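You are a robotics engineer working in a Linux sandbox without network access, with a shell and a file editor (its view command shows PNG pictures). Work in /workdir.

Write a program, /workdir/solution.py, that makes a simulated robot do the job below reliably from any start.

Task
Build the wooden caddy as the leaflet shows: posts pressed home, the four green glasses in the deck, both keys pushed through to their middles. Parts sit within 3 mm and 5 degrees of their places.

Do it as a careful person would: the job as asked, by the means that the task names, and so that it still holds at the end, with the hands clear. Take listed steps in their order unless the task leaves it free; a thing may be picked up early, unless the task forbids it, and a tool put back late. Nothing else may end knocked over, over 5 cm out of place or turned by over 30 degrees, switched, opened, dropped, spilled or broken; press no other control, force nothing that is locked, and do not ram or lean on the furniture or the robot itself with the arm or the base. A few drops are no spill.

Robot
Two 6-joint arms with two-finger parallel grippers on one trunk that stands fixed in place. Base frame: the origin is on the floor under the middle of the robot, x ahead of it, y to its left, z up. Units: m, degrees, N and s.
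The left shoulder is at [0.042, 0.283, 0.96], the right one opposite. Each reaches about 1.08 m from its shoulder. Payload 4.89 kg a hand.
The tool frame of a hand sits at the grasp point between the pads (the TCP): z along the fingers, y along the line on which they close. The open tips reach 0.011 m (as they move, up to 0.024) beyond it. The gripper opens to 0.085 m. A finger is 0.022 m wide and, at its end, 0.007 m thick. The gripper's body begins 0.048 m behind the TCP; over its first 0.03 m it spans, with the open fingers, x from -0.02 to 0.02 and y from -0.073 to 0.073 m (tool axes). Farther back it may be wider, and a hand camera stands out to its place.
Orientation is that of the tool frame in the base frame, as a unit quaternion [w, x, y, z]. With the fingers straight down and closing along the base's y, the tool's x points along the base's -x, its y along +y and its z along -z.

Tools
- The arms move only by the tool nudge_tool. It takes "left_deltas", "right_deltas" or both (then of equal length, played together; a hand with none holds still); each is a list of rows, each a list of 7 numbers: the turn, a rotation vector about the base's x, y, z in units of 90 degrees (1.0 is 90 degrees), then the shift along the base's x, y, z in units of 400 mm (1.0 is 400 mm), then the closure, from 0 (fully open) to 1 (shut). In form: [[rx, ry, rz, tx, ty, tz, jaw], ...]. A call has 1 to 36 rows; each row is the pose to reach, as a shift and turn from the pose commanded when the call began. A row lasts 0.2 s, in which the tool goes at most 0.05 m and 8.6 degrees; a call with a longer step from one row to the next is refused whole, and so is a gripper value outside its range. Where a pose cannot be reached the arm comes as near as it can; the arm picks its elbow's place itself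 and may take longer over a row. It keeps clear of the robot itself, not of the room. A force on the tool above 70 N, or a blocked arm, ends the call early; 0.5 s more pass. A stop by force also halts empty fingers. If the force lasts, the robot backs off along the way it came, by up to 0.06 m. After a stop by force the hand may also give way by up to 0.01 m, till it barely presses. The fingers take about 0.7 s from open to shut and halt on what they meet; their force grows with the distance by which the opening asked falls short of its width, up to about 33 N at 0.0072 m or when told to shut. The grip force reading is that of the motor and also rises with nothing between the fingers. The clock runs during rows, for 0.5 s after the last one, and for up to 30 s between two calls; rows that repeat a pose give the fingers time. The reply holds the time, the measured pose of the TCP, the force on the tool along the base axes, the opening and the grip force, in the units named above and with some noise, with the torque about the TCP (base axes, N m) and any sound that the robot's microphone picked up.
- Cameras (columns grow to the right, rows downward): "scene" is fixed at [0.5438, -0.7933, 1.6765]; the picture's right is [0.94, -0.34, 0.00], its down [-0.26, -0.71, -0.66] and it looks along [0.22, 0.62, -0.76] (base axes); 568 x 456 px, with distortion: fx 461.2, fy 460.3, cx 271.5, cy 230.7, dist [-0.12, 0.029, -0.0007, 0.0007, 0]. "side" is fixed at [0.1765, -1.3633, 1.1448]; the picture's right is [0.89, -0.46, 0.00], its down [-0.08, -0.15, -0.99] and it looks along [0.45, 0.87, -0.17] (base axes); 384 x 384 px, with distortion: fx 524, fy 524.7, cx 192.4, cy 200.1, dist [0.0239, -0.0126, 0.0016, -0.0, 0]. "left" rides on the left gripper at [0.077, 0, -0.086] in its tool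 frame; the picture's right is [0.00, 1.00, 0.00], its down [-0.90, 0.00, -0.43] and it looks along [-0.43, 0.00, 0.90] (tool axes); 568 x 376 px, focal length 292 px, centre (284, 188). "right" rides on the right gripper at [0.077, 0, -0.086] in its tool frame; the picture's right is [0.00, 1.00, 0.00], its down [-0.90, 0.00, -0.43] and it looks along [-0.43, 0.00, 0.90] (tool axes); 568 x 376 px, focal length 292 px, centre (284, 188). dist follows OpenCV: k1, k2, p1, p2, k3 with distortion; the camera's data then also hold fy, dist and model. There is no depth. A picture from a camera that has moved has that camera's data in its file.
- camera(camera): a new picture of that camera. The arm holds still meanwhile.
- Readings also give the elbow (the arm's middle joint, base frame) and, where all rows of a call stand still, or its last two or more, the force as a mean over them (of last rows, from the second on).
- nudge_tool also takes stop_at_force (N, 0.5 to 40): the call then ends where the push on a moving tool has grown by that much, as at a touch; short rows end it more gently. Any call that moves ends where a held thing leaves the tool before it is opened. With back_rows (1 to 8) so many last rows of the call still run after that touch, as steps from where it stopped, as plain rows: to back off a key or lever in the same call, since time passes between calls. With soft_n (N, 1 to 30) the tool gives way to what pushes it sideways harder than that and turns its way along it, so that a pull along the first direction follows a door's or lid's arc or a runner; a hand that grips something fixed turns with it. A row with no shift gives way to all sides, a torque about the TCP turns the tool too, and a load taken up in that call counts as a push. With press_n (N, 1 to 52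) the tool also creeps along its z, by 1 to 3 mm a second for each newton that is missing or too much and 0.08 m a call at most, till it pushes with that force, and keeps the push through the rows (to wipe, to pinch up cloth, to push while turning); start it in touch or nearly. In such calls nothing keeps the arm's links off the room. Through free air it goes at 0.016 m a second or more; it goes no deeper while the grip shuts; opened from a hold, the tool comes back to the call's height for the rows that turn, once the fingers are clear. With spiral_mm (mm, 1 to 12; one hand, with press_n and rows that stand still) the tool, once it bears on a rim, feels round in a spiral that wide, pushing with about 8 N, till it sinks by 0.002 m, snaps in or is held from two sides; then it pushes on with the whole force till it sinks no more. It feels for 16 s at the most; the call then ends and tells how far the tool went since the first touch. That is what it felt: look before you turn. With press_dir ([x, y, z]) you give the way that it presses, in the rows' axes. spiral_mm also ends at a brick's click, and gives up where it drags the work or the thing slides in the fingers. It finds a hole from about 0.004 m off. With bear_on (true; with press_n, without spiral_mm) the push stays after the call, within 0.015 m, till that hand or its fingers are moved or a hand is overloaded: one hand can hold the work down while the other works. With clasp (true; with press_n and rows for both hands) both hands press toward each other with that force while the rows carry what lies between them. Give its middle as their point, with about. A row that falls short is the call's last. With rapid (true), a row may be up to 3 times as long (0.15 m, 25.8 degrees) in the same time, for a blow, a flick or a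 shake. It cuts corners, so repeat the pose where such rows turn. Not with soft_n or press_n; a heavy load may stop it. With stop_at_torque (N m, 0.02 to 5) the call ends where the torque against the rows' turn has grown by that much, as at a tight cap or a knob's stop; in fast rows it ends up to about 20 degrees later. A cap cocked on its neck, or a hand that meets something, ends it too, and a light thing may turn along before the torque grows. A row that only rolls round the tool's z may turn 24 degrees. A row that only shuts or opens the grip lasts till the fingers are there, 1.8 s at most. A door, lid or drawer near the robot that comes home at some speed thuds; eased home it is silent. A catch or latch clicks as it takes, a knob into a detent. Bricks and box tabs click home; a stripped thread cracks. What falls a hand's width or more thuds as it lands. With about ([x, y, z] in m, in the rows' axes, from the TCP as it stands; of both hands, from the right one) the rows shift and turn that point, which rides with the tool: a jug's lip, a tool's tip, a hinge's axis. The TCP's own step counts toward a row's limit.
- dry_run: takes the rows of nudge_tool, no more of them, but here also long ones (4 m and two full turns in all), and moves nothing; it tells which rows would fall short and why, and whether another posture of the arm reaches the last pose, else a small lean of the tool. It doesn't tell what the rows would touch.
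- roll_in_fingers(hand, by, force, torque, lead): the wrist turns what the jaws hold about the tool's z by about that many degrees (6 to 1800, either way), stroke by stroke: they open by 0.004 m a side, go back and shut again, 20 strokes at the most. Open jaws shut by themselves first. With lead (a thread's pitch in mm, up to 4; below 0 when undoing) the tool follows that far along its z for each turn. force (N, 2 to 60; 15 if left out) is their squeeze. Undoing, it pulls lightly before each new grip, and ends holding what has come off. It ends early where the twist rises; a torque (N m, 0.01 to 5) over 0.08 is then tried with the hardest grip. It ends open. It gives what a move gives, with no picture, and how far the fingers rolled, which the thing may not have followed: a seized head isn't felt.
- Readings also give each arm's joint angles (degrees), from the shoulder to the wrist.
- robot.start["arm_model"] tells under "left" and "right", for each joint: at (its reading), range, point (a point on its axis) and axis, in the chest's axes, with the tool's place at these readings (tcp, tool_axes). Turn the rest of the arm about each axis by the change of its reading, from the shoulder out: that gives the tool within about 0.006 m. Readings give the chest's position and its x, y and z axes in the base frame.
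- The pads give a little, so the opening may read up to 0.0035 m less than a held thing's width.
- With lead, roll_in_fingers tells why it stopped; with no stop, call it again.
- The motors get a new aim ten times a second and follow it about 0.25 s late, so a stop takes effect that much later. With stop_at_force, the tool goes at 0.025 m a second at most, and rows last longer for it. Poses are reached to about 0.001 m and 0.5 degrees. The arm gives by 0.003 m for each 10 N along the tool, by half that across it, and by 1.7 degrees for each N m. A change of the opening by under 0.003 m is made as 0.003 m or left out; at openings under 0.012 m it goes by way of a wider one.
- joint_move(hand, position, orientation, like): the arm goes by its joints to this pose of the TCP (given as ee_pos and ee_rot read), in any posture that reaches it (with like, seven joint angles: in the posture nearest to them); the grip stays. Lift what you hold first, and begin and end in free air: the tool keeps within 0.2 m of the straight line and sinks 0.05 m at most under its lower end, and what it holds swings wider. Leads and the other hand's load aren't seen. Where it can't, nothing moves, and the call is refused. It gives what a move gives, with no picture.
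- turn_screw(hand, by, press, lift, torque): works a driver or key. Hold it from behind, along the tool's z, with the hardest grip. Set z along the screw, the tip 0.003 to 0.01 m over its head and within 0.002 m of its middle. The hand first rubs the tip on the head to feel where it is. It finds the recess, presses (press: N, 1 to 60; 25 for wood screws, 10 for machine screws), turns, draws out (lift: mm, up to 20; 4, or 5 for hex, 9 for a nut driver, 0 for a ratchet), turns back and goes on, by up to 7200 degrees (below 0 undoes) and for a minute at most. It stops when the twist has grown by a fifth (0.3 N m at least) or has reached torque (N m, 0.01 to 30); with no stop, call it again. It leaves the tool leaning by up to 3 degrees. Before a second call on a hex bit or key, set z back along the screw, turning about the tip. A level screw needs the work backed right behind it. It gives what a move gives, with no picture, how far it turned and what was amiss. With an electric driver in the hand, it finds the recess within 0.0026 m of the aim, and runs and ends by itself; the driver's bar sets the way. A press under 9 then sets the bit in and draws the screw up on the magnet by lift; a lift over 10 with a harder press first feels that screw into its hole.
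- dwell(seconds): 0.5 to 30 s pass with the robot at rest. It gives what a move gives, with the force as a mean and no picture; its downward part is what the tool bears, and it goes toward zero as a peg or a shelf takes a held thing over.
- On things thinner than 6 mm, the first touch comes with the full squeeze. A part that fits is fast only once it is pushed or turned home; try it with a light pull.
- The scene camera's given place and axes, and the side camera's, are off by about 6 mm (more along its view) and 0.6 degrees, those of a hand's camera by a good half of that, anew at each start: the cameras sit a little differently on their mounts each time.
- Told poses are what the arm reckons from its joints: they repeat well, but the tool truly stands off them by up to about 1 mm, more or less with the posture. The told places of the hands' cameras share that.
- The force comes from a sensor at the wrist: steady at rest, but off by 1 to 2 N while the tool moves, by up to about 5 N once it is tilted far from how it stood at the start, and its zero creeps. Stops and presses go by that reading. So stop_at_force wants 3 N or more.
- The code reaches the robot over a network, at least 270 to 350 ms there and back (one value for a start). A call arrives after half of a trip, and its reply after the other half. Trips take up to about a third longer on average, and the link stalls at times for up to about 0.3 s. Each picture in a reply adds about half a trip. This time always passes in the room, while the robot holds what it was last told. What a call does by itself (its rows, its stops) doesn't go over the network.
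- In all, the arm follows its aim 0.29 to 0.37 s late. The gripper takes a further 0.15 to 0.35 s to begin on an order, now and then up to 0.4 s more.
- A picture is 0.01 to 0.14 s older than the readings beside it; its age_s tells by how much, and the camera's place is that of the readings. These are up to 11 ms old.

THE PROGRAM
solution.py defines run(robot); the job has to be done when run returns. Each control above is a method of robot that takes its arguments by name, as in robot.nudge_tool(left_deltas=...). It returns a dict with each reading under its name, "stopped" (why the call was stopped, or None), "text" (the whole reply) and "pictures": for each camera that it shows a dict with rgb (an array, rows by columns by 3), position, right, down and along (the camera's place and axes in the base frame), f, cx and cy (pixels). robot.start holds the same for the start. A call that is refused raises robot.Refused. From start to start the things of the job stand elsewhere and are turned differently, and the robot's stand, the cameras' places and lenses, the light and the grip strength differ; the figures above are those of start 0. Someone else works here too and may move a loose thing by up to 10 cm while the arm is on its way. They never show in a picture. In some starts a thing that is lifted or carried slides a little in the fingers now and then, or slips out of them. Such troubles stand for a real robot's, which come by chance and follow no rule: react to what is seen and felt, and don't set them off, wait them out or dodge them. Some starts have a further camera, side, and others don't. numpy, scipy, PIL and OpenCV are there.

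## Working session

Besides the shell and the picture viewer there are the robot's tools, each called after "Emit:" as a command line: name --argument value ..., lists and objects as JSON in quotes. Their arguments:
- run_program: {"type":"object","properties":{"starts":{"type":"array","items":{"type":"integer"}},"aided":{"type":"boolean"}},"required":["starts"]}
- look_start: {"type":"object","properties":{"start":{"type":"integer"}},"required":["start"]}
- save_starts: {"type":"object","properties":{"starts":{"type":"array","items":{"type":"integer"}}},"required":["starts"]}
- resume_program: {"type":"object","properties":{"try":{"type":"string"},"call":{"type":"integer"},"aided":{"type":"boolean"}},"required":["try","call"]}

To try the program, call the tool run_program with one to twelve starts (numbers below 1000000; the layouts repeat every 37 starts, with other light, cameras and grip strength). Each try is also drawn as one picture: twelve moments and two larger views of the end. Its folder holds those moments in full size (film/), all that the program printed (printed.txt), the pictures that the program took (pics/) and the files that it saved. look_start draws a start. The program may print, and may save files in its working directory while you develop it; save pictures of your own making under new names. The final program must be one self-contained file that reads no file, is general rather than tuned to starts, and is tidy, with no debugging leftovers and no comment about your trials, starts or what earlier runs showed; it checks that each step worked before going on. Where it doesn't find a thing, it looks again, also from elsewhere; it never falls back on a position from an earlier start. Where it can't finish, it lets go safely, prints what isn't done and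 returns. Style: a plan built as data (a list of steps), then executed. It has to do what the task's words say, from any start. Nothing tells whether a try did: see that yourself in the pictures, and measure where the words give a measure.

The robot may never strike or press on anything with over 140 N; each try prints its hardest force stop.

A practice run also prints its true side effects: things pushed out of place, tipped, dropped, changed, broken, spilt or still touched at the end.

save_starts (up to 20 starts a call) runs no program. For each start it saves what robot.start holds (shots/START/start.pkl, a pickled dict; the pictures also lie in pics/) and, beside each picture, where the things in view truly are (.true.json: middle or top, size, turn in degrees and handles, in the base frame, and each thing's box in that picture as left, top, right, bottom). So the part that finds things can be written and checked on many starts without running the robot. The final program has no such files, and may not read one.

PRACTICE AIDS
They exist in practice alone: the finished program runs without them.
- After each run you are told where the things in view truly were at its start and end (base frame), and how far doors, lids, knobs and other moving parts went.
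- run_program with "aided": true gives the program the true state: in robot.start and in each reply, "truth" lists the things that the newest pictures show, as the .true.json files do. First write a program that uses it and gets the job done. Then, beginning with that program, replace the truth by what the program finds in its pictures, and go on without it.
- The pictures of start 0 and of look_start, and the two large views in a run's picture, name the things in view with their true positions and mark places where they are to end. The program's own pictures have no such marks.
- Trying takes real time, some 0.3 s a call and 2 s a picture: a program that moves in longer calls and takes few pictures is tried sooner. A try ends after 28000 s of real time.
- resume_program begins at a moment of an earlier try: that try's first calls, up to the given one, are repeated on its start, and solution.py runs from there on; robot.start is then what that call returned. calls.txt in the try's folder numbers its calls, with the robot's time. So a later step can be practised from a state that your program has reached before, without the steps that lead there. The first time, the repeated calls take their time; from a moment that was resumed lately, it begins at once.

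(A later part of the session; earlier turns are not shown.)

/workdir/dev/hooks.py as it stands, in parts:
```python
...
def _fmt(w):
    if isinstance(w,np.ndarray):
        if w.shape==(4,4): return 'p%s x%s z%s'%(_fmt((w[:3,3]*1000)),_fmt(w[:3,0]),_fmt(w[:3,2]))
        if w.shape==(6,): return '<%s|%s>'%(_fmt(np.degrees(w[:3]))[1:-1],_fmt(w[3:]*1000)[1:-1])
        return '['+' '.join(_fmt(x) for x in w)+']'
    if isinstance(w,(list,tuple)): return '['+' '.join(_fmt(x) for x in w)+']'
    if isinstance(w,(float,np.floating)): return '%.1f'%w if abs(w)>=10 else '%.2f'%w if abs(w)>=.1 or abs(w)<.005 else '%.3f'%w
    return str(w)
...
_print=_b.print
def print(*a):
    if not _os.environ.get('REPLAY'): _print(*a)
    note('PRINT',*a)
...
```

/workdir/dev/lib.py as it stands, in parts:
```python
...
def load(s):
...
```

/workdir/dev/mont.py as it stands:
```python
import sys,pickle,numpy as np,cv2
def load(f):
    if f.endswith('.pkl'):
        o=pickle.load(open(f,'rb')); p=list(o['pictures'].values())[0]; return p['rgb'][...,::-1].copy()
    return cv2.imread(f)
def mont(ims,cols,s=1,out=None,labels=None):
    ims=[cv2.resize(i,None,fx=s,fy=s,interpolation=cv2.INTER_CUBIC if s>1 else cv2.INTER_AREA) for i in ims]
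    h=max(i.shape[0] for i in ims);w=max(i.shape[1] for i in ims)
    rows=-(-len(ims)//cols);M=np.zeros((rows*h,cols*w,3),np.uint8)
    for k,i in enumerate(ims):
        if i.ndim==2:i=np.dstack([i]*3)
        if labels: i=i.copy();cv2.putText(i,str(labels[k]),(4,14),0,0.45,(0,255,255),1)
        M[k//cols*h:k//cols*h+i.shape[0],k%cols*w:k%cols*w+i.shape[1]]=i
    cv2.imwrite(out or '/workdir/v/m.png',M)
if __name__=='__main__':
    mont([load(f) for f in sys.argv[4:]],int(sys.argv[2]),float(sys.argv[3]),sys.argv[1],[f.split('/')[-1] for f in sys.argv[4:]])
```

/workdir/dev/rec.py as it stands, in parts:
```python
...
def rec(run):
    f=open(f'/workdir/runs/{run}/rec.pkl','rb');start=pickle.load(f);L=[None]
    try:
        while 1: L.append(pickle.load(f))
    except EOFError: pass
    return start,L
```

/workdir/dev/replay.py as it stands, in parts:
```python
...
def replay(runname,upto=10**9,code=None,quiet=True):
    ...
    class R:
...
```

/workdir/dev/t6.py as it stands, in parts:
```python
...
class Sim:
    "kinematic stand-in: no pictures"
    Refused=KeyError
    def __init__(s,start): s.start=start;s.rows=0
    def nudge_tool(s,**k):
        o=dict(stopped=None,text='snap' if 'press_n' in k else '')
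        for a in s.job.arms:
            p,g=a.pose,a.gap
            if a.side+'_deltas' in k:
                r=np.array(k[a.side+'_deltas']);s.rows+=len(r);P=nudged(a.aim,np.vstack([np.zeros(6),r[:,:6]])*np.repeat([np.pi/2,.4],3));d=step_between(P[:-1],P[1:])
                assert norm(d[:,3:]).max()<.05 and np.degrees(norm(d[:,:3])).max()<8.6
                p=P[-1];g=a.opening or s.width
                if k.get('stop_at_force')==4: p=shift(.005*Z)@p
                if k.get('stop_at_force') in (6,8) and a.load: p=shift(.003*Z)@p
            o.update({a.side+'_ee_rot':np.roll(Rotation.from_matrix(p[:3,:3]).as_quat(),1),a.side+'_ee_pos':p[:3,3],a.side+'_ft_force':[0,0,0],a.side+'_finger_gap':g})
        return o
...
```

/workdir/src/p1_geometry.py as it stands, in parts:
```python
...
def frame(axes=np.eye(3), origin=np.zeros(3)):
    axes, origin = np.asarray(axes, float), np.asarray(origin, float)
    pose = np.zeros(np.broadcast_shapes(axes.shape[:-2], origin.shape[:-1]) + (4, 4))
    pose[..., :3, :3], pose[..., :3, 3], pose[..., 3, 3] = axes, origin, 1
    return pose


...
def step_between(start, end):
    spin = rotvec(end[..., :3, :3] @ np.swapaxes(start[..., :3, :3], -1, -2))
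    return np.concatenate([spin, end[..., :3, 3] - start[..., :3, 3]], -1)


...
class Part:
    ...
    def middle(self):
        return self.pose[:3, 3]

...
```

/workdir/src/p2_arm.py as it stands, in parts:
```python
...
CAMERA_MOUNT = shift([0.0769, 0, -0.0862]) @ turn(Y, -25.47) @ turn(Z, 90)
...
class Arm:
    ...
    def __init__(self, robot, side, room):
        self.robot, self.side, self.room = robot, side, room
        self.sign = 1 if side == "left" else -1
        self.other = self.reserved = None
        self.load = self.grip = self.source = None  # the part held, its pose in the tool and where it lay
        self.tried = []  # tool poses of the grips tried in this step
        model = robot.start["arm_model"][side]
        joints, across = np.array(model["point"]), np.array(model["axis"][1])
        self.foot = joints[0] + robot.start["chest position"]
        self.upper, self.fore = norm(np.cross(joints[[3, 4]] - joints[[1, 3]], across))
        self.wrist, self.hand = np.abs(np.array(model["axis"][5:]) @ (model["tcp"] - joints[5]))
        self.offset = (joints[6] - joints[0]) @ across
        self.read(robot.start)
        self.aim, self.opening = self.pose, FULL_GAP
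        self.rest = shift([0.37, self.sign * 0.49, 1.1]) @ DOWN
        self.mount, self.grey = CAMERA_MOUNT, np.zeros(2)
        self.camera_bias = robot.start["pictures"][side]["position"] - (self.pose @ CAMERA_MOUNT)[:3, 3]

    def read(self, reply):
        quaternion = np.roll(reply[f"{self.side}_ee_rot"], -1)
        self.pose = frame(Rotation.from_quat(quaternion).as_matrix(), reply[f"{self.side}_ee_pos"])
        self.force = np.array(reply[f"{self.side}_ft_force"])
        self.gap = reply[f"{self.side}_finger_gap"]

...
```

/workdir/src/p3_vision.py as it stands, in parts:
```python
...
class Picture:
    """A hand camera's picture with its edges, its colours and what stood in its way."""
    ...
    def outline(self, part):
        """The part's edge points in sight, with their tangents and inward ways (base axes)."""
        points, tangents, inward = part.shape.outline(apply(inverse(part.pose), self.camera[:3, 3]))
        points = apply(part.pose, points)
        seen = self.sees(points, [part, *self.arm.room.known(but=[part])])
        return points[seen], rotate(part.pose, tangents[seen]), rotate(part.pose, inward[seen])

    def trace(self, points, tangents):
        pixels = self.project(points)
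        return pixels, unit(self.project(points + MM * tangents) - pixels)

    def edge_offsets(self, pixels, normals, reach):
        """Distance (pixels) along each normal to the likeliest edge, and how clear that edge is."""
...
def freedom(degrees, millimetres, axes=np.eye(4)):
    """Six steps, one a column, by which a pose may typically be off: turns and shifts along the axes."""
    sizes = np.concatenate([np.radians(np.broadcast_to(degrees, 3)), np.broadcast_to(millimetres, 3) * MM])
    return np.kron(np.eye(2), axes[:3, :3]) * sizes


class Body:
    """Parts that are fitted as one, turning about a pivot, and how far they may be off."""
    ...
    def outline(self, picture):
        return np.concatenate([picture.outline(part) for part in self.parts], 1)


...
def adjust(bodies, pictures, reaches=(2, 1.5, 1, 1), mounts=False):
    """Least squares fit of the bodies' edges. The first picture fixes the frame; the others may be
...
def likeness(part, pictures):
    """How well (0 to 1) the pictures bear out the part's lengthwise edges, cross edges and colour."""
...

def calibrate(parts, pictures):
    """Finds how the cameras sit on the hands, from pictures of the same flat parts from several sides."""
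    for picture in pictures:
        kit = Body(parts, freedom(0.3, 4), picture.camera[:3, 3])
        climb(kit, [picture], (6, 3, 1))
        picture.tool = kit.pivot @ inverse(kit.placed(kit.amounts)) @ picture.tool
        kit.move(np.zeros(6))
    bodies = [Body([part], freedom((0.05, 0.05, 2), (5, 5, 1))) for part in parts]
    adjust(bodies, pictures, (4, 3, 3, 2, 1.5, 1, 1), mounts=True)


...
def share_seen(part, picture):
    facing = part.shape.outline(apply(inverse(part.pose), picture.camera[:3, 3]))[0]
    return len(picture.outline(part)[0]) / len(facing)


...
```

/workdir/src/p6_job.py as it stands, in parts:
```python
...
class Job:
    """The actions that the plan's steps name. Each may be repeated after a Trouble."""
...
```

```bash
cd /workdir; sed -n 56,92p src/p2_arm.py; cat dev/t11.py dev/replay.py dev/rec.py dev/sum.py; ls runs; df -h /workdir | tail -1
```

```text
FULL_GAP = 0.085
DOWN = frame(np.diag([-1.0, 1.0, -1.0]))
CAMERA_MOUNT = shift([0.0769, 0, -0.0862]) @ turn(Y, -25.47) @ turn(Z, 90)
HAND_BALLS = np.array([[0, 0, -98, 39], [0, 0, -125, 41], [0, 0, -155, 43], [0, 0, -190, 45], [0, 0, -230, 50],
                       [0, 0, -255, 50], [82, 0, -97, 31], [55, 0, -128, 22]]) * MM


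def tip_reach(gap):
    """How far the finger tips stand beyond the TCP: they swing on links as they close."""
    link = 0.057
    return 0.024 - link + np.sqrt(link ** 2 - (gap / 2 - 0.0062) ** 2)


def finger_solids(gap):
    inner, tip = gap / 2 / MM, tip_reach(gap) / MM
    pieces = [(11, inner, inner + 7.5, tip - 20, tip), (11, inner, inner + 11, tip - 38, tip - 20),
              (14, inner + 1, inner + 20, tip - 50, tip - 37), (20, inner, inner + 31, -80, tip - 44)]
    return [box((-half, half), (side * near, side * far), (back, front))
            for half, near, far, back, front in pieces for side in (1, -1)] + [box((-20, 20), (-30, 30), (-80, -48))]


def finger_balls(gap):
    pieces = [(4, 10, 14), (6, -10, 16), (14, -38, 26), (14, -65, 28)]
    return np.array([[0, side * (gap / 2 / MM + out), z, radius] for out, z, radius in pieces for side in (1, -1)]) * MM


def pointing(directions, point):
    """Frames at the point with their z along each direction, in 16 rolls about it."""
    axes = np.cross(-Z, directions)
    leans = frame(matrix(unit(axes) * np.arctan2(norm(axes), -directions[:, 2])[:, None]), point)
    return leans[:, None] @ turn(Z, np.arange(-180, 180, 22.5)) @ DOWN


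def eased(count):
    share = np.arange(1, count + 1) / count
    return share * share * (3 - 2 * share)
exec(open('dev/replay.py').read())
job,snaps,L=replay(sys.argv[1],code=f'runs/{sys.argv[1]}/solution.py',upto=max(map(int,sys.argv[4:]))+1)
ns=[int(n) for n in sys.argv[4:] if int(n) in snaps]
s,crop=float(sys.argv[2]),int(sys.argv[3]) or None
mont([over(snaps[n],s,crop) for n in ns],3 if crop else 2,labels=ns)
_print(ns,[_fmt(step_between(CAMERA_MOUNT,a.mount)) for a in job.arms],_fmt(job.room.table*1000))
# replays a run's recorded replies through its own (or the present) code; keeps overlays of each likeness call
import sys,os,re
os.environ['REPLAY']='1'
sys.path.insert(0,'/workdir/dev')
from rec import rec
exec(open('/workdir/dev/lib.py').read())
def replay(runname,upto=10**9,code=None,quiet=True):
    start,L=rec(runname);G=globals()
    if code: exec(open(code).read().split('# ---- DEV HOOKS')[0],G)
    exec(open('/workdir/dev/hooks.py').read(),G)
    if quiet: G['note']=lambda *a:None
    class Done(BaseException): pass
    class R:
        Refused=KeyError
        def __getattr__(s,n):
            def call(**k):
                if _N[0]+1>=min(len(L),upto+1): raise Done
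                _N[0]+=1
                if L[_N[0]][0]!=n: _print('DIVERGED',_N[0]);raise Done
                return L[_N[0]][2]
            return call
    R.start=start;J=[];snaps={}
    oi=Job.__init__
    def init(s,r): oi(s,r);J.append(s)
    Job.__init__=init
    op=Picture.__init__
    def pinit(s,*a): op(s,*a);s.n=_N[0]
    Picture.__init__=pinit
    ol=likeness
    def lk(part,pics):
        if part in J[0].room.parts:
            for p in pics: snaps[p.n]=(p,[p.project(p.outline(q)[0]) for q in J[0].room.known()],part,part.pose)
        return ol(part,pics)
    G['likeness']=lk
    try: _run(R())
    except (Done,SystemError): pass
    return J[0],snaps,L
def over(snap,s=2,crop=None):
    p,pts,part,pose=snap
    im=cv2.resize(np.clip(p.rgb[...,::-1]*(95/p.rgb.mean()),0,255).astype(np.uint8),None,fx=s,fy=s,interpolation=cv2.INTER_CUBIC)
    for q in np.vstack(pts): cv2.circle(im,tuple(np.round(((q+.5)*s-.5)*16).astype(int)),12,(0,255,0),-1,cv2.LINE_AA,4)
    if crop:
        c=np.clip(p.project(pose[:3,3])*s-crop/2,0,p.size*s-crop).astype(int);im=im[c[1]:c[1]+crop,c[0]:c[0]+crop]
    return im
import pickle
def rec(run):
    f=open(f'/workdir/runs/{run}/rec.pkl','rb');start=pickle.load(f);L=[None]
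    try:
        while 1: L.append(pickle.load(f))
    except EOFError: pass
    return start,L
import sys,re,glob,numpy as np
num=lambda s:[float(x) for x in re.findall(r'-?\d+\.?\d*',s)]
for d in sorted(glob.glob('/workdir/runs/%s_*'%sys.argv[1]),key=lambda d:int(d.split('start')[1])):
    if len(sys.argv)>2 and d.split('start')[1] not in sys.argv[2:]: continue
    L=open(d+'/notes.txt').read().split('\n');step='';M={};ev=[]
    def lo(k,v): M[k]=min(M.get(k,9),v)
    def hi(k,v): M[k]=max(M.get(k,0),v)
    for l in L:
        w=l.split()
        if len(w)<2: continue
        if w[1]=='CHECKPOINT': step=next((k for k in('glass','deck','handle','key','post') if k in l),'')[:1]
        elif w[1]=='pick': lo('pick '+('w' if step in 'pdh' else step),float(w[4]))
        elif w[1]=='measure':
            v=num(l)[1:];b=v[:2] if v[0]+v[1]+.04>v[2]+v[3] else v[2:4];lo('held '+step,b[0]);lo('base',b[1])
            if np.linalg.norm(v[7:10])>2.5 or np.linalg.norm(v[4:7])>2.5: ev.append('%s slide %s %.1fmm %.1fd'%(w[0],step,np.linalg.norm(v[7:10]),np.linalg.norm(v[4:7])))
        elif w[1]=='gauge': lo('seat '+step,max(num(l.split('[')[1].split(']')[0])));hi('rock',abs(num(l.split('<')[1])[1]))
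        elif w[1]=='confirm': v=num(l)[1:];hi('err '+step,np.linalg.norm(v[3:]));hi('ang',np.linalg.norm(v[:3]))
        elif w[1]=='slid' and float(w[2])>2.5: ev.append('%s caught %s %s'%(w[0],step,w[2]))
        elif w[1]=='thread' and float(w[2])-float(w[3])>2: ev.append('%s keycaught %s'%(w[0],w[2]))
        elif w[1]=='press': hi('press',float(w[2]))
        elif w[1]=='HEARD' and 'snap' in l: M['snaps']=M.get('snaps',0)+1
        elif w[1]=='examined': ev.append('%s exam %s %s'%(w[0],w[2][0],w[3]))
        elif w[1] in('HEARD','REACH','search','cannot') or w[1]=='STOPPED' and 'left the' not in l: ev.append(l[:70])
        elif w[1]=='PRINT': ev.append(w[0]+' !'+l.split('PRINT')[1].split(':')[-1][:70])
        elif w[1]=='END': ev.append(w[3]+'s')
    print(d.split('/')[-1],' '.join('%s=%.2g'%(k.replace(' ','.'),v) for k,v in sorted(M.items())));print('    ','; '.join(ev))
008_start1
008_start13
008_start15
008_start17
008_start22
008_start28
008_start3
008_start34
008_start68
008_start8
011_start1
012_start1
013_start3
013_start68
014_start45
014_start50
014_start52
014_start54
014_start59
014_start65
014_start66
014_start71
/dev/vda        252G  2.9G   79G   4% /
```

```bash
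cd /workdir; head -40 runs/014_start45/notes.txt | cut -c1-200; ls runs/014_start45; cat dev/lib.py | head -60
```

```text
#0 CHECKPOINT find the parts
#4 board 0.44 p[681.0 29.8 763.6] x[0.00 1.00 -0.00] z[0.00 0.00 1.00]
#4 plausible deck 0.28 0.83 p[635.5 30.0 781.9] x[0.00 1.00 0.00] z[0.00 -0.00 1.00]
#4 plausible deck 0.28 0.36 p[637.1 146.1 772.5] x[-0.00 -1.00 0.009] z[0.00 0.009 1.00]
#4 plausible deck 0.28 0.36 p[637.1 146.1 772.5] x[-0.00 -1.00 0.009] z[0.00 0.009 1.00]
#4 plausible base 0.28 0.85 p[751.0 29.7 778.0] x[-0.00 -1.00 0.00] z[-0.00 0.00 1.00]
#4 plausible base 0.28 0.35 p[687.4 -466.0 769.2] x[0.018 1.00 -0.006] z[0.00 0.006 1.00]
#4 plausible base 0.28 0.31 p[581.4 85.9 788.1] x[-0.00 -1.00 0.00] z[0.00 0.00 1.00]
#4 plausible base 0.28 0.35 p[687.4 -466.0 769.2] x[0.018 1.00 -0.006] z[0.00 0.006 1.00]
#4 plausible base 0.28 0.31 p[581.4 85.9 788.1] x[-0.00 -1.00 0.00] z[0.00 0.00 1.00]
#4 plausible post 0.28 0.75 p[619.2 325.1 777.1] x[1.00 -0.00 0.00] z[-0.00 -0.00 1.00]
#4 plausible post 0.28 0.73 p[619.6 247.1 777.1] x[1.00 -0.00 -0.00] z[0.00 -0.00 1.00]
#4 plausible post 0.28 0.37 p[555.9 -12.0 777.2] x[-0.013 1.00 -0.00] z[-0.00 0.00 1.00]
#4 plausible post 0.28 0.37 p[555.1 137.7 787.1] x[-0.055 -1.00 0.00] z[0.00 0.00 1.00]
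#4 plausible post 0.28 0.37 p[555.9 -12.0 777.2] x[-0.013 1.00 -0.00] z[-0.00 0.00 1.00]
#4 plausible post 0.28 0.37 p[555.1 137.7 787.1] x[-0.055 -1.00 0.00] z[0.00 0.00 1.00]
#4 plausible handle 0.28 0.82 p[555.6 30.6 784.0] x[-0.00 -1.00 -0.00] z[-0.00 -0.00 1.00]
#4 plausible handle 0.28 0.39 p[634.9 -475.8 765.1] x[-0.00 -1.00 -0.00] z[0.00 -0.00 1.00]
#4 plausible handle 0.28 0.39 p[634.9 -475.8 765.1] x[-0.00 -1.00 -0.00] z[0.00 -0.00 1.00]
#32 plausible key 0.50 0.65 p[787.3 315.4 785.0] x[1.00 0.00 0.00] z[-0.00 -0.00 1.00]
#32 plausible key 0.50 0.60 p[787.5 256.2 785.1] x[1.00 0.00 -0.00] z[0.00 -0.00 1.00]
#32 plausible glass 0.50 0.58 p[784.0 -290.1 801.6] x[0.00 0.00 1.00] z[-1.00 0.00 0.00]
#32 plausible glass 0.50 0.56 p[735.5 -203.7 801.4] x[-0.00 -0.00 1.00] z[-1.00 -0.00 -0.00]
#32 plausible glass 0.50 0.53 p[625.8 -348.4 781.6] x[0.23 -0.97 0.067] z[-0.016 0.065 1.00]
#32 plausible glass 0.28 0.48 p[677.7 -357.5 781.6] x[0.029 -1.00 0.068] z[-0.00 0.068 1.00]
#32 plausible glass 0.28 0.41 p[885.2 136.0 781.5] x[-0.14 -0.99 0.067] z[0.009 0.067 1.00]
#32 plausible glass 0.28 0.37 p[811.3 491.4 781.6] x[1.00 0.00 0.070] z[-0.070 -0.00 1.00]
#32 plausible glass 0.28 0.31 p[780.1 278.3 810.4] x[0.060 1.00 0.062] z[-0.00 -0.062 1.00]
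#32 plausible glass 0.28 0.30 p[775.8 343.1 800.6] x[-0.045 -1.00 0.065] z[0.00 0.065 1.00]
#38 examined glass 0.57 p[676.8 -357.1 781.7] x[0.025 -1.00 0.072] z[-0.00 0.072 1.00]
#38 plausible glass 0.50 0.57 p[676.8 -357.1 781.7] x[0.025 -1.00 0.072] z[-0.00 0.072 1.00]
#38 CHECKPOINT stand the right post in the base
#38 grip 1.84
#41 pick left post 0.85 <0.060 0.057 -0.049|-1.49 -0.55 0.17> p[639.3 324.7 796.7] x[-0.77 -0.00 0.64] z[-0.64 0.00 -0.77] 0.054
#45 gap 0.030 None
#51 measure [[0.51 0.56] [0.56 0.56]] <-0.020 -0.72 -0.16|-2.28 0.014 -4.62> <0.005 0.00 -0.017|1.87 -1.30 -0.10>
#55 measure [[0.49 0.57] [0.53 0.58]] <-0.13 0.030 -0.088|-0.050 0.059 0.43> <-0.018 0.00 0.070|-0.71 -0.95 0.52>
#56 entry <-0.046 -0.086 0.37|-0.31 0.18 -0.19>
#57 slid 12.8 [0.50 0.40 2.10] True
#61 measure [[0.49 0.57] [0.52 0.58]] <0.12 -0.13 0.015|0.13 -0.021 -0.41> <-0.019 0.008 -0.16|-1.47 -0.17 0.37>
calls.txt
cp.pkl
film
film.png
notes.txt
pics
printed.txt
rec.pkl
solution.py
import sys,pickle,glob,time,os
sys.path.insert(0,'/workdir/dev')
from mont import mont
for f in sorted(glob.glob('/workdir/src/p*.py')): exec(compile(open(f).read(),f,'exec'))
np.set_printoptions(precision=2,suppress=True,linewidth=200)
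class FakeRobot:
    def __init__(s,start): s.start=start
def load(s):
    D=pickle.load(open(f'/workdir/runs/008_start{s}/data.pkl','rb'))
    room=Room();rb=FakeRobot(D['start']);A={k:Arm(rb,k,room) for k in('left','right')};A['left'].other=A['right'];A['right'].other=A['left']
    P=[]
    for l in D['log']:
        a=A[l['side']];a.pose=l['pose'];a.gap=l['gap'];a.other.pose=l['other'];p=Picture(a,l['d']);p.tag=l['tag'];P.append(p)
    T=[]
    for t in D['truth']:
        if not any(u['name']==t['name'] and norm(np.array(u['centre'])-t['centre'])<.01 for u in T): T.append(t)
    return room,A,P,T
def true_parts(T):
    out=[]
    for t in T:
        n=t['name'];c=np.array(t['centre'])
        if n in('caddy base','caddy deck','caddy handle'): out.append(Part({'base':BASE,'deck':DECK,'handle':HANDLE}[n[6:]],shift(c)@turn(Z,90)))
        if n=='caddy post': out.append(Part(POST,shift(c)))
        if n=='pale key': out.append(Part(KEY,shift(c)))
        if n=='green shot glass': out.append(Part(GLASS,shift(c)@(UPRIGHT if t['tilt']<20 else turn(Z,-90)@turn(Y,-GLASS.TAPER))))
        if 'board' in n: B=shift([*c[:2],.7645])@turn(Z,90)
    return B,out
def draw(p,parts,s=2,fingers=False,gain=None):
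    im=cv2.resize(np.clip(p.rgb[...,::-1]*(gain or 95/p.rgb.mean()),0,255).astype(np.uint8),None,fx=s,fy=s,interpolation=cv2.INTER_CUBIC)
    for part in parts:
        for q in p.project(p.outline(part)[0]): cv2.circle(im,tuple(np.round(((q+.5)*s-.5)*16).astype(int)),12,(0,255,0),-1,cv2.LINE_AA,4)
    if fingers:
        for pose,sol in p.fingers:
            for b in sol:
                w=apply(pose,box_points(b,.004));w=w[apply(inverse(p.camera),w)[:,2]>.01]
                if len(w)>2: cv2.polylines(im,[cv2.convexHull(((p.project(w)+.5)*s).astype(np.int32))],True,(255,255,0),1)
    return im
STARTS=[3,1,8,13,15,17,22,28,34,68]
```

```bash
cd /workdir; cat > dev/cal.py <<'EOF'
exec(open('dev/replay.py').read())
import copy
def grab(run):
    """state just before the second calibration"""
    G=globals();oc=G['calibrate'];S={}
    class Stop(BaseException): pass
    def cal(parts,pics):
        if len(parts)>1: S.update(parts=parts,pics=pics);raise Stop
        oc(parts,pics);S['first']=[step_between(CAMERA_MOUNT,p.arm.mount) for p in pics]
    G['calibrate']=cal
    keep=(Job.__init__,Picture.__init__,likeness,run_)
    try: replay(run)
    except Stop: pass
    Job.__init__,Picture.__init__,G['likeness'],G['run']=keep;G['calibrate']=oc
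    return S
run_=run
EOF
cat > dev/t12.py <<'EOF'
exec(open('dev/cal.py').read())
for r in sys.argv[1:]:
    S=grab(r);parts,pics=S['parts'],S['pics'];arms=[pics[0].arm,pics[1].arm]
    _print(r,'first',_fmt(S['first']), 'f',pics[0].focal,pics[1].focal)
    for k in range(3):
        if k==0: calibrate(parts,pics)
        else: adjust([Body([part], freedom((0.05, 0.05, 2), (5, 5, 1))) for part in parts],pics,(4,3,3,2,1.5,1,1),mounts=True)
        _print('  ',_fmt([step_between(CAMERA_MOUNT,a.mount) for a in arms]),'z',_fmt([p.middle[2]*1000 for p in parts]))
        _print('     ',' '.join('%s%.2f'%(p.arm.side[0],np.mean([likeness(q,[p]) for q in parts if share_seen(q,p)>.3] or [0])) for p in pics))
EOF
python3 dev/t12.py 014_start45 014_start50 014_start52 014_start65
```

```text
014_start45 first [<0.16 -0.38 0.049|0.57 -0.21 -7.86> <0.21 0.012 -0.088|0.72 0.31 -0.068>] f 292.3 292.3
   [<0.23 -0.16 -0.25|1.81 -0.083 -10.2> <0.32 -0.057 -0.41|2.57 -0.16 -1.79>] z [779.2 778.7 778.7 783.3 785.4]
      l0.83 r0.78 l0.84 l0.79 l0.81 l0.83 l0.70 l0.83 r0.82 r0.84 r0.83 r0.79 r0.83 r0.80
   [<0.22 -0.15 -0.25|2.17 -0.11 -10.9> <0.32 -0.058 -0.41|2.95 -0.18 -2.49>] z [780.0 779.6 779.5 784.2 786.2]
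      l0.83 r0.78 l0.84 l0.79 l0.81 l0.84 l0.70 l0.82 r0.82 r0.84 r0.83 r0.79 r0.83 r0.80
   [<0.22 -0.15 -0.25|2.37 -0.12 -11.3> <0.32 -0.058 -0.41|3.15 -0.19 -2.88>] z [780.5 780.1 780.0 784.6 786.7]
      l0.83 r0.78 l0.84 l0.79 l0.81 l0.83 l0.70 l0.83 r0.82 r0.84 r0.83 r0.79 r0.83 r0.80
014_start50 first [<0.00 0.18 0.096|-0.58 0.79 3.64> <0.16 0.098 0.052|-1.25 -0.49 -0.75>] f 292.3 292.3
   [<-0.057 0.12 0.36|-0.068 -0.61 3.32> <0.14 0.23 0.22|-0.88 -2.38 -1.41>] z [778.9 778.3 778.4 782.9 784.9]
      l0.77 r0.74 l0.79 l0.75 l0.77 l0.77 l0.68 l0.80 r0.82 r0.81 r0.84 r0.78 r0.79 r0.79
   [<-0.056 0.12 0.36|-0.14 -0.61 3.39> <0.14 0.23 0.22|-0.93 -2.38 -1.34>] z [778.8 778.2 778.3 782.8 784.8]
      l0.77 r0.74 l0.79 l0.75 l0.77 l0.77 l0.68 l0.80 r0.82 r0.81 r0.84 r0.78 r0.79 r0.79
   [<-0.056 0.13 0.36|-0.18 -0.61 3.42> <0.15 0.23 0.22|-0.96 -2.37 -1.30>] z [778.7 778.1 778.2 782.7 784.8]
      l0.77 r0.74 l0.79 l0.75 l0.77 l0.77 l0.68 l0.80 r0.82 r0.81 r0.84 r0.78 r0.79 r0.79
014_start52 first [<-0.025 0.11 0.011|-0.19 0.37 -2.36> <0.18 0.033 -0.060|0.40 0.031 0.79>] f 292.3 292.3
   [<-0.030 0.32 0.12|-1.86 0.57 -3.28> <0.12 -0.099 -0.072|1.78 -0.93 1.61>] z [778.9 777.9 777.8 782.7 784.8]
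      l0.80 r0.80 l0.82 l0.77 l0.80 l0.81 l0.68 l0.79 r0.86 r0.85 r0.86 r0.81 r0.84 r0.81
   [<-0.027 0.32 0.12|-1.85 0.58 -3.30> <0.13 -0.097 -0.071|1.79 -0.91 1.57>] z [778.9 777.9 777.8 782.8 784.8]
      l0.80 r0.80 l0.82 l0.77 l0.80 l0.81 l0.68 l0.79 r0.86 r0.85 r0.86 r0.81 r0.84 r0.81
   [<-0.025 0.32 0.12|-1.85 0.59 -3.31> <0.13 -0.096 -0.070|1.79 -0.90 1.55>] z [778.9 777.9 777.8 782.8 784.8]
      l0.80 r0.80 l0.82 l0.77 l0.80 l0.81 l0.68 l0.79 r0.86 r0.85 r0.86 r0.81 r0.84 r0.81
014_start65 first [<-0.13 0.086 0.19|0.24 2.02 3.86> <-0.040 -0.049 -0.091|-1.54 -1.62 1.57>] f 292.3 292.3
   [<-0.047 0.061 0.31|1.04 1.19 5.01> <-0.11 -0.089 -0.066|0.48 -4.38 2.46>] z [779.0 778.1 778.1 783.1 785.3]
      l0.81 r0.79 l0.83 l0.79 l0.79 l0.81 l0.71 l0.79 r0.80 r0.80 r0.80 r0.78 r0.76 r0.80
   [<-0.055 0.062 0.31|0.93 1.16 5.19> <-0.12 -0.082 -0.065|0.34 -4.42 2.65>] z [778.8 777.9 777.9 782.9 785.1]
      l0.81 r0.79 l0.83 l0.79 l0.79 l0.82 l0.71 l0.79 r0.80 r0.80 r0.80 r0.78 r0.76 r0.80
   [<-0.060 0.063 0.31|0.87 1.14 5.28> <-0.12 -0.074 -0.062|0.25 -4.44 2.74>] z [778.7 777.9 777.8 782.8 784.9]
      l0.81 r0.79 l0.83 l0.78 l0.79 l0.82 l0.71 l0.79 r0.80 r0.80 r0.80 r0.78 r0.76 r0.80
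```

```bash
cd /workdir; cat > dev/t13.py <<'EOF'
exec(open('dev/cal.py').read())
def resid(parts,pics):
    o=[];w=[]
    for p in pics:
        for q in parts:
            pts,tg,_=p.outline(q)
            if not len(pts): continue
            px,ways=p.trace(pts,tg);a,c=p.edge_offsets(px,ways[:,::-1]*[1,-1],1);o+=list(a);w+=list(c)
    o,w=np.array(o),np.array(w);return np.average(np.minimum(np.abs(o),1),weights=w)
for r in sys.argv[1:]:
    S=grab(r);parts,pics=S['parts'],S['pics'];arms=[pics[0].arm,pics[1].arm]
    calibrate(parts,pics);st=([p.pose for p in parts],[p.tool for p in pics],[a.mount for a in arms])
    _print(r,_fmt([a.camera_bias*1000 for a in arms]))
    for k in (.96,.98,.99,1,1.01,1.02,1.04):
        for p,v in zip(parts,st[0]): p.pose=v
        for p,v in zip(pics,st[1]): p.tool=v;p.focal=292.3*k
        for p,v in zip(arms,st[2]): p.mount=v
        for _ in range(2): adjust([Body([part], freedom((0.05, 0.05, 2), (5, 5, 1))) for part in parts],pics,(4,3,2,1.5,1),mounts=True)
        _print('  ',k,_fmt([step_between(CAMERA_MOUNT,a.mount) for a in arms]),'z',_fmt(parts[0].middle[2]*1000),' '.join('%.3f sway %.2f'%(resid(parts,[p for p in pics if p.arm is a]),1000*np.std([step_between(p.told_tool,p.tool)[3:] for p in pics if p.arm is a],0).mean()) for a in arms))
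EOF
python3 dev/t13.py 014_start45 014_start65; sed -n 40,110p runs/014_start45/notes.txt | cut -c1-170
```

```text
014_start45 [[2.97 -0.30 -5.35] [1.00 -0.30 -0.50]]
   0.96 [<0.100 -0.12 -0.34|-2.01 -1.01 -2.57> <0.28 -0.049 -0.40|-0.47 0.34 4.51>] z 781.5 0.349 sway 1.25 0.437 sway 0.61
   0.98 [<0.14 -0.10 -0.30|0.089 -0.57 -7.05> <0.48 -0.025 -0.34|1.10 0.54 0.98>] z 781.0 0.256 sway 0.89 0.275 sway 0.45
   0.99 [<0.18 -0.12 -0.27|1.21 -0.35 -9.19> <0.40 -0.044 -0.37|2.14 0.18 -0.96>] z 780.8 0.230 sway 0.67 0.255 sway 0.34
   1 [<0.22 -0.15 -0.25|2.39 -0.12 -11.3> <0.32 -0.059 -0.41|3.17 -0.19 -2.90>] z 780.5 0.219 sway 0.60 0.249 sway 0.32
   1.01 [<0.27 -0.19 -0.22|3.60 0.13 -13.4> <0.23 -0.075 -0.44|4.20 -0.56 -4.84>] z 780.2 0.225 sway 0.72 0.254 sway 0.41
   1.02 [<0.31 -0.23 -0.20|4.83 0.39 -15.5> <0.15 -0.094 -0.48|5.23 -0.97 -6.78>] z 779.9 0.244 sway 0.90 0.269 sway 0.53
   1.04 [<0.42 -0.29 -0.13|7.24 0.93 -19.8> <0.11 -0.073 -0.50|6.90 -1.07 -10.5>] z 779.4 0.312 sway 1.28 0.367 sway 0.42
014_start65 [[-0.028 0.25 0.75] [-1.00 0.40 -0.30]]
   0.96 [<-0.20 -0.12 0.29|-2.69 0.38 14.3> <-0.18 -0.31 -0.046|-2.42 -4.20 10.9>] z 779.8 0.361 sway 0.89 0.423 sway 0.65
   0.98 [<-0.13 -0.031 0.28|-0.80 0.77 9.81> <0.010 -0.18 -0.013|-1.27 -3.88 6.97>] z 779.3 0.275 sway 0.47 0.282 sway 0.31
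   0.99 [<-0.095 0.015 0.30|0.050 0.94 7.54> <-0.056 -0.13 -0.040|-0.49 -4.16 4.84>] z 779.0 0.249 sway 0.25 0.261 sway 0.21
   1 [<-0.062 0.060 0.31|0.89 1.13 5.27> <-0.12 -0.074 -0.062|0.26 -4.44 2.73>] z 778.7 0.237 sway 0.19 0.252 sway 0.23
   1.01 [<-0.026 0.10 0.34|1.74 1.34 3.01> <-0.20 -0.009 -0.085|0.96 -4.76 0.63>] z 778.3 0.244 sway 0.40 0.263 sway 0.32
   1.02 [<0.013 0.14 0.37|2.60 1.57 0.77> <-0.27 0.054 -0.11|1.65 -5.08 -1.44>] z 778.0 0.266 sway 0.61 0.286 sway 0.42
   1.04 [<0.11 0.20 0.43|4.37 2.10 -3.68> <-0.43 0.16 -0.16|3.12 -5.76 -5.57>] z 777.4 0.337 sway 1.03 0.350 sway 0.60
#61 measure [[0.49 0.57] [0.52 0.58]] <0.12 -0.13 0.015|0.13 -0.021 -0.41> <-0.019 0.008 -0.16|-1.47 -0.17 0.37>
#62 entry <-0.046 0.12 -0.075|-0.027 0.41 0.13>
#63 slid 12.5 [1.40 0.00 1.80] True
#65 slid 10.8 [0.50 0.10 1.80] True
#69 measure [[0.47 0.58] [0.50 0.58]] <0.089 -0.13 -0.11|-0.87 -0.093 -1.41> <-0.030 0.011 -0.044|-1.04 -0.39 0.59>
#70 entry <0.16 -0.20 0.055|-0.083 0.034 -0.40>
#71 slid 12.0 [0.60 0.10 1.90] True
#73 slid 10.2 [1.00 0.10 1.70] True
#77 measure [[0.49 0.58] [0.49 0.58]] <0.021 -0.43 -0.13|-0.89 -0.00 -1.61> <-0.017 0.012 0.008|-0.39 0.083 0.32>
#78 entry <-0.41 -0.32 -0.26|0.059 0.19 0.47>
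#79 slid 11.7 [0.10 0.70 2.40] True
#80 STOPPED stopped in row 3 (left hand): it sank and bears again, or is held from two sides; the commanded pose is now the measured one
#81 slid -1.28 [0.30 1.30 5.80] False
#86 gauge [0.55 0.51 0.52 0.52 0.52] caddy <-0.007 1.28 0.032|-0.64 -0.46 2.11>
#86 confirm <-0.77 -1.07 0.39|-1.74 -0.57 2.13>
#86 CHECKPOINT press the right post home
#90 touch [0.31 -0.15 -0.92] [0.00 -0.40 2.50]
#91 HEARD heard: snap
#91 press 25 [-1.90 -2.20 25.3]
#92 CHECKPOINT stand the left post in the base
#92 grip 2.02
#95 pick left post 0.85 <0.00 0.017 -0.032|-2.14 -0.34 0.20> p[638.9 246.8 796.7] x[-0.76 -0.00 0.64] z[-0.64 -0.00 -0.76] 0.054
#99 gap 0.030 None
#108 measure [[0.41 0.58] [0.44 0.58]] <-0.039 -0.59 -0.28|-1.53 -0.47 -8.04> <0.009 0.008 -0.016|0.47 1.86 0.065>
#112 measure [[0.37 0.50] [0.36 0.55]] <-0.054 -0.036 -0.057|-0.15 -0.097 -0.95> <0.00 0.006 0.009|0.27 0.14 -0.10>
#113 entry <0.12 0.020 0.16|-0.078 0.051 -0.26>
#114 slid 14.7 [0.10 1.00 1.10] True
#118 measure [[0.37 0.50] [0.36 0.55]] <-0.12 0.074 0.025|0.27 0.028 0.37> <0.011 0.008 0.082|0.23 8.39 0.035>
#119 entry <0.13 -0.16 -0.23|-0.13 -0.013 -0.069>
#120 slid 14.1 [-0.10 0.40 2.40] True
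#122 slid 12.3 [-0.50 1.10 2.10] True
#126 measure [[0.43 0.60] [0.46 0.60]] <-0.60 -0.18 0.10|0.52 0.47 0.24> <0.016 0.007 0.018|0.11 -0.086 0.16>
#127 entry <-0.044 -0.31 -0.100|0.092 0.38 -0.16>
#128 slid 11.7 [-0.20 0.40 1.00] True
#130 slid 9.88 [-0.10 0.70 2.40] True
#134 measure [[0.45 0.60] [0.47 0.55]] <-0.18 -0.16 -0.17|-1.43 -0.15 -1.15> <0.011 0.00 -0.016|0.18 -0.57 0.025>
#135 entry <0.21 -0.039 -0.34|0.43 0.28 0.041>
#136 slid 11.9 [0.70 1.20 1.50] True
#138 slid 10.1 [0.90 1.40 1.80] True
#139 PRINT stand the left post in the base: the post does not go in
#139 CHECKPOINT stand the left post in the base
#147 grip 2.77
#149 pick left post 0.78 <0.014 -0.013 0.20|-4.14 0.47 0.14> p[636.3 247.3 795.4] x[-0.71 -0.006 0.71] z[-0.71 -0.00 -0.71] 0.054
#153 gap 0.030 None
#159 measure [[0.56 0.69] [0.56 0.72]] <-0.50 -0.41 -0.28|0.87 -0.18 -5.45> <-0.006 0.009 -0.11|-1.11 -7.29 -0.25>
#163 measure [[0.50 0.68] [0.55 0.69]] <-0.32 0.23 0.22|0.36 0.58 1.13> <0.026 0.00 -0.024|-0.19 -6.22 0.77>
#164 entry <-0.054 0.13 0.15|0.55 0.22 -0.027>
#165 slid 7.80 [0.00 -0.40 2.20] True
#169 measure [[0.50 0.76] [0.50 0.79]] <0.032 -0.15 -0.35|-1.80 -0.47 -0.24> <0.030 0.009 -0.030|-0.26 0.54 0.79>
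#170 entry <0.010 -0.24 -0.15|-0.11 -0.47 -0.47>
#171 slid 8.60 [0.50 0.40 2.70] True
#173 slid 7.09 [0.00 1.40 3.40] True
#177 measure [[0.52 0.71] [0.53 0.71]] <0.17 2.66 -0.22|-2.82 0.027 -2.95> <0.016 0.011 -0.062|-0.084 0.28 0.26>
#178 entry <-0.16 0.007 0.082|0.47 -0.54 -1.49>
#179 slid 10.5 [0.20 0.60 1.70] True
#181 slid 9.15 [-0.20 0.10 1.40] True
#185 measure [[0.50 0.76] [0.51 0.76]] <-0.00 1.10 -0.17|2.18 -0.031 0.008> <0.023 -0.00 -0.039|-0.066 0.18 0.47>
#186 entry <-0.15 -0.19 0.14|-0.49 -0.50 0.15>
#187 slid 6.77 [-0.10 0.50 3.10] True
#189 slid 5.50 [0.60 0.60 2.60] True
#190 PRINT stand the left post in the base: the post does not go in
#190 CHECKPOINT stand the left post in the base
#197 grip 3.03
#199 pick left post 0.84 <0.022 0.084 0.18|-1.01 0.68 0.19> p[610.3 247.9 795.7] x[-0.70 -0.008 0.71] z[-0.71 -0.00 -0.70] 0.054
#203 gap 0.030 None
#209 measure [[0.54 0.75] [0.54 0.75]] <0.009 -0.79 -0.079|-2.60 0.020 -5.51> <-0.00 0.00 0.059|0.28 0.25 -0.12>
#213 measure [[0.51 0.71] [0.56 0.71]] <-0.16 0.16 -0.13|-0.19 0.018 0.49> <0.00 0.009 0.096|0.26 -0.053 -0.00>
#214 entry <0.027 -0.22 -0.072|0.31 0.23 -0.26>
#215 slid 9.82 [0.80 1.00 0.30] True
#219 measure [[0.52 0.72] [0.58 0.72]] <-0.19 0.087 -0.15|0.17 -0.093 -0.24> <-0.00 0.011 -0.18|-0.40 -0.056 -0.17>
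#220 entry <-0.27 0.19 -0.46|0.037 -0.52 -0.091>
```

```bash
cd /workdir; cat > dev/t14.py <<'EOF'
exec(open('dev/replay.py').read())
for r in sys.argv[1:]:
    start,L=rec(r)
    for side in('left','right'):
        out=[]
        for i,o in enumerate([start]+[l[2] for l in L[1:]]):
            if side in o.get('pictures',{}):
                s=o['pictures'][side];T=frame(Rotation.from_quat(np.roll(o[side+'_ee_rot'],-1)).as_matrix(),o[side+'_ee_pos'])
                C=frame(np.transpose([s["right"], s["down"], s["along"]]), s["position"])
                out.append([i,*(step_between(T@CAMERA_MOUNT,C)*np.repeat([57.3,1000],3))])
        out=np.array(out);print(r,side,'start',out[0,1:],'later',out[1:,1:].mean(0),'sd',out[1:,4:].std(0))
EOF
python3 dev/t14.py 014_start45 014_start65 014_start50 014_start52 014_start54 014_start59 014_start66 014_start71
```

```text
Traceback (most recent call last):
  File "/workdir/dev/t14.py", line 8, in <module>
    s=o['pictures'][side];T=frame(Rotation.from_quat(np.roll(o[side+'_ee_rot'],-1)).as_matrix(),o[side+'_ee_pos'])
                                                             ~^^^^^^^^^^^^^^^^
KeyError: 'left_ee_rot'
```

```bash
cd /workdir; cat > dev/t14.py <<'EOF'
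exec(open('dev/replay.py').read())
for r in sys.argv[1:]:
    start,L=rec(r)
    for side in('left','right'):
        out=[]
        for i,o in enumerate([start]+[l[2] for l in L[1:]]):
            if side+'_ee_rot' in o: T=frame(Rotation.from_quat(np.roll(o[side+'_ee_rot'],-1)).as_matrix(),o[side+'_ee_pos'])
            if side in o.get('pictures',{}):
                s=o['pictures'][side]
                C=frame(np.transpose([s["right"], s["down"], s["along"]]), s["position"])
                out.append([i,*(step_between(T@CAMERA_MOUNT,C)*np.repeat([57.3,1000],3))])
        out=np.array(out);print(r,side,'start',out[0,1:],'later',out[1:,1:].mean(0),'sd',out[1:,4:].std(0))
EOF
python3 dev/t14.py 014_start45 014_start65 014_start50 014_start52 014_start54 014_start59 014_start66 014_start71
```

```text
014_start45 left start [ 0.08  0.09 -0.01  2.97 -0.3  -5.35] later [ 0.07  0.05  0.01 -0.1  -2.84 -2.41] sd [0.96 4.55 2.03]
014_start45 right start [ 0.12  0.   -0.03  1.   -0.3  -0.5 ] later [ 0.07  0.05  0.    0.99 -0.4  -0.35] sd [0.15 0.14 0.13]
014_start65 left start [-0.01  0.14 -0.03 -0.03  0.25  0.75] later [-0.01  0.11  0.   -0.01  0.13  0.54] sd [0.18 0.18 0.17]
014_start65 right start [ 0.01  0.11 -0.02 -1.    0.4  -0.3 ] later [-0.01  0.12 -0.01 -1.13  0.41 -0.32] sd [0.17 0.2  0.16]
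014_start50 left start [ 0.05 -0.02  0.02 -0.1  -0.1   0.4 ] later [ 0.05  0.01  0.06  0.12 -0.23  0.68] sd [0.18 0.2  0.21]
014_start50 right start [ 0.08 -0.04  0.07  1.43 -0.3  -0.45] later [ 0.06  0.01  0.06  1.49 -0.34 -0.41] sd [0.16 0.19 0.22]
014_start52 left start [-0.01 -0.09 -0.16 -0.    0.1   0.5 ] later [-0.03 -0.04 -0.11  0.04  0.09  0.46] sd [0.19 0.19 0.19]
014_start52 right start [-0.01 -0.05 -0.11 -0.8   0.8  -0.5 ] later [-0.02 -0.04 -0.1  -0.63  0.7  -0.33] sd [0.2  0.16 0.18]
014_start54 left start [ 0.03 -0.15  0.05 -0.2   0.2   0.9 ] later [ 0.05 -0.13  0.05 -0.15  0.08  0.58] sd [0.19 0.17 0.16]
014_start54 right start [ 0.11 -0.11  0.02 -0.8  -0.6  -0.2 ] later [ 0.06 -0.12  0.05 -1.13 -0.57 -0.38] sd [0.17 0.2  0.14]
014_start59 left start [ 0.03 -0.07  0.12  0.1   0.2   0.5 ] later [ 0.   -0.08  0.1  -0.    0.05  0.45] sd [0.18 0.22 0.19]
014_start59 right start [ 0.05 -0.07  0.05 -0.8   0.08 -0.3 ] later [ 0.   -0.06  0.11 -0.95  0.3  -0.3 ] sd [0.18 0.17 0.14]
014_start66 left start [-0.02 -0.01  0.04  0.   -0.1   0.4 ] later [ 0.05 -0.01  0.02 -0.19 -0.18  0.72] sd [0.22 0.2  0.17]
014_start66 right start [-0.01 -0.06  0.07  0.   -1.78 -0.5 ] later [ 0.04 -0.03  0.02 -0.15 -1.47 -0.45] sd [0.15 0.21 0.22]
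014_start71 left start [-0.02 -0.08 -0.02  0.1   0.1   0.4 ] later [-0.01  0.    0.02  0.26  0.01  0.65] sd [0.12 0.19 0.19]
014_start71 right start [-0.06 -0.    0.05  0.67  1.12 -0.35] later [ 0.01 -0.01  0.03  0.72  1.24 -0.4 ] sd [0.24 0.23 0.21]
```

```bash
cd /workdir; cat > dev/t14.py <<'EOF'
exec(open('dev/replay.py').read())
for r in sys.argv[1:]:
    start,L=rec(r)
    for side in('left','right'):
        out=[];A=[]
        for i,o in enumerate([start]+[l[2] for l in L[1:]]):
            if side+'_ee_rot' in o: T=frame(Rotation.from_quat(np.roll(o[side+'_ee_rot'],-1)).as_matrix(),o[side+'_ee_pos'])
            if side in o.get('pictures',{}):
                s=o['pictures'][side]
                C=frame(np.transpose([s["right"], s["down"], s["along"]]), s["position"])
                out.append([i,*(step_between(T@CAMERA_MOUNT,C)*np.repeat([57.3,1000],3))]);A.append(np.hstack([np.eye(3),T[:3,:3]]))
        out=np.array(out);A=np.vstack(A)
        for nm,c in(('rot',out[:,1:4]),('pos',out[:,4:])):
            x=np.linalg.lstsq(A,c.ravel(),rcond=None)[0];res=(c.ravel()-A@x).reshape(-1,3)
            print(r,side,nm,'base',x[:3],'tool',x[3:],'sd',res.std(0),'max',np.abs(res).max().round(2))
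print(s['right'],s['position'],start['left_ee_rot'],[k for k in s])
EOF
python3 dev/t14.py 014_start45 014_start65; python3 - <<'EOF'
import pickle,glob,numpy as np
from scipy.spatial.transform import Rotation as R
for f in sorted(glob.glob('/workdir/shots/*/start.pkl'),key=lambda f:int(f.split('/')[-2])):
    s=pickle.load(open(f,'rb'));o=[]
    for side in('left','right'):
        M=R.from_quat(np.roll(s[side+'_ee_rot'],-1)).as_matrix();p=s['pictures'][side]
        o+=list(M.T@(np.array(p['position'])-s[side+'_ee_pos'])*1000-[76.9,0,-86.2])
    if np.abs(o).max()>2.2: print(f.split('/')[-2],np.round(o,1))
EOF
```

```text
014_start45 left rot base [0.08 0.05 0.02] tool [ 0.01 -0.01 -0.  ] sd [0.04 0.04 0.05] max 0.13
014_start45 left pos base [ 0.04 -0.16  0.45] tool [-2.82 -0.01  5.75] sd [0.2  0.15 0.21] max 0.62
014_start45 right rot base [0.08 0.05 0.  ] tool [ 0.01 -0.01 -0.01] sd [0.06 0.03 0.03] max 0.1
014_start45 right pos base [ 0.81 -0.49 -0.22] tool [-0.13  0.08  0.21] sd [0.13 0.13 0.13] max 0.3
014_start65 left rot base [-0.01  0.12  0.02] tool [ 0.   -0.02  0.02] sd [0.05 0.05 0.05] max 0.15
014_start65 left pos base [-0.06  0.14  0.62] tool [-0.06  0.01  0.1 ] sd [0.17 0.18 0.17] max 0.56
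014_start65 right rot base [-0.01  0.13  0.  ] tool [ 0.   -0.03  0.01] sd [0.05 0.04 0.04] max 0.12
014_start65 right pos base [-1.24  0.35 -0.23] tool [-0.15  0.02  0.1 ] sd [0.18 0.18 0.15] max 0.47
[ 0.01  1.   -0.  ] [ 0.34 -0.33  1.01] [0.001, -0.001, 1.0, 0.0] ['position', 'right', 'down', 'along', 'f', 'cx', 'cy', 'age_s', 'rgb']
```

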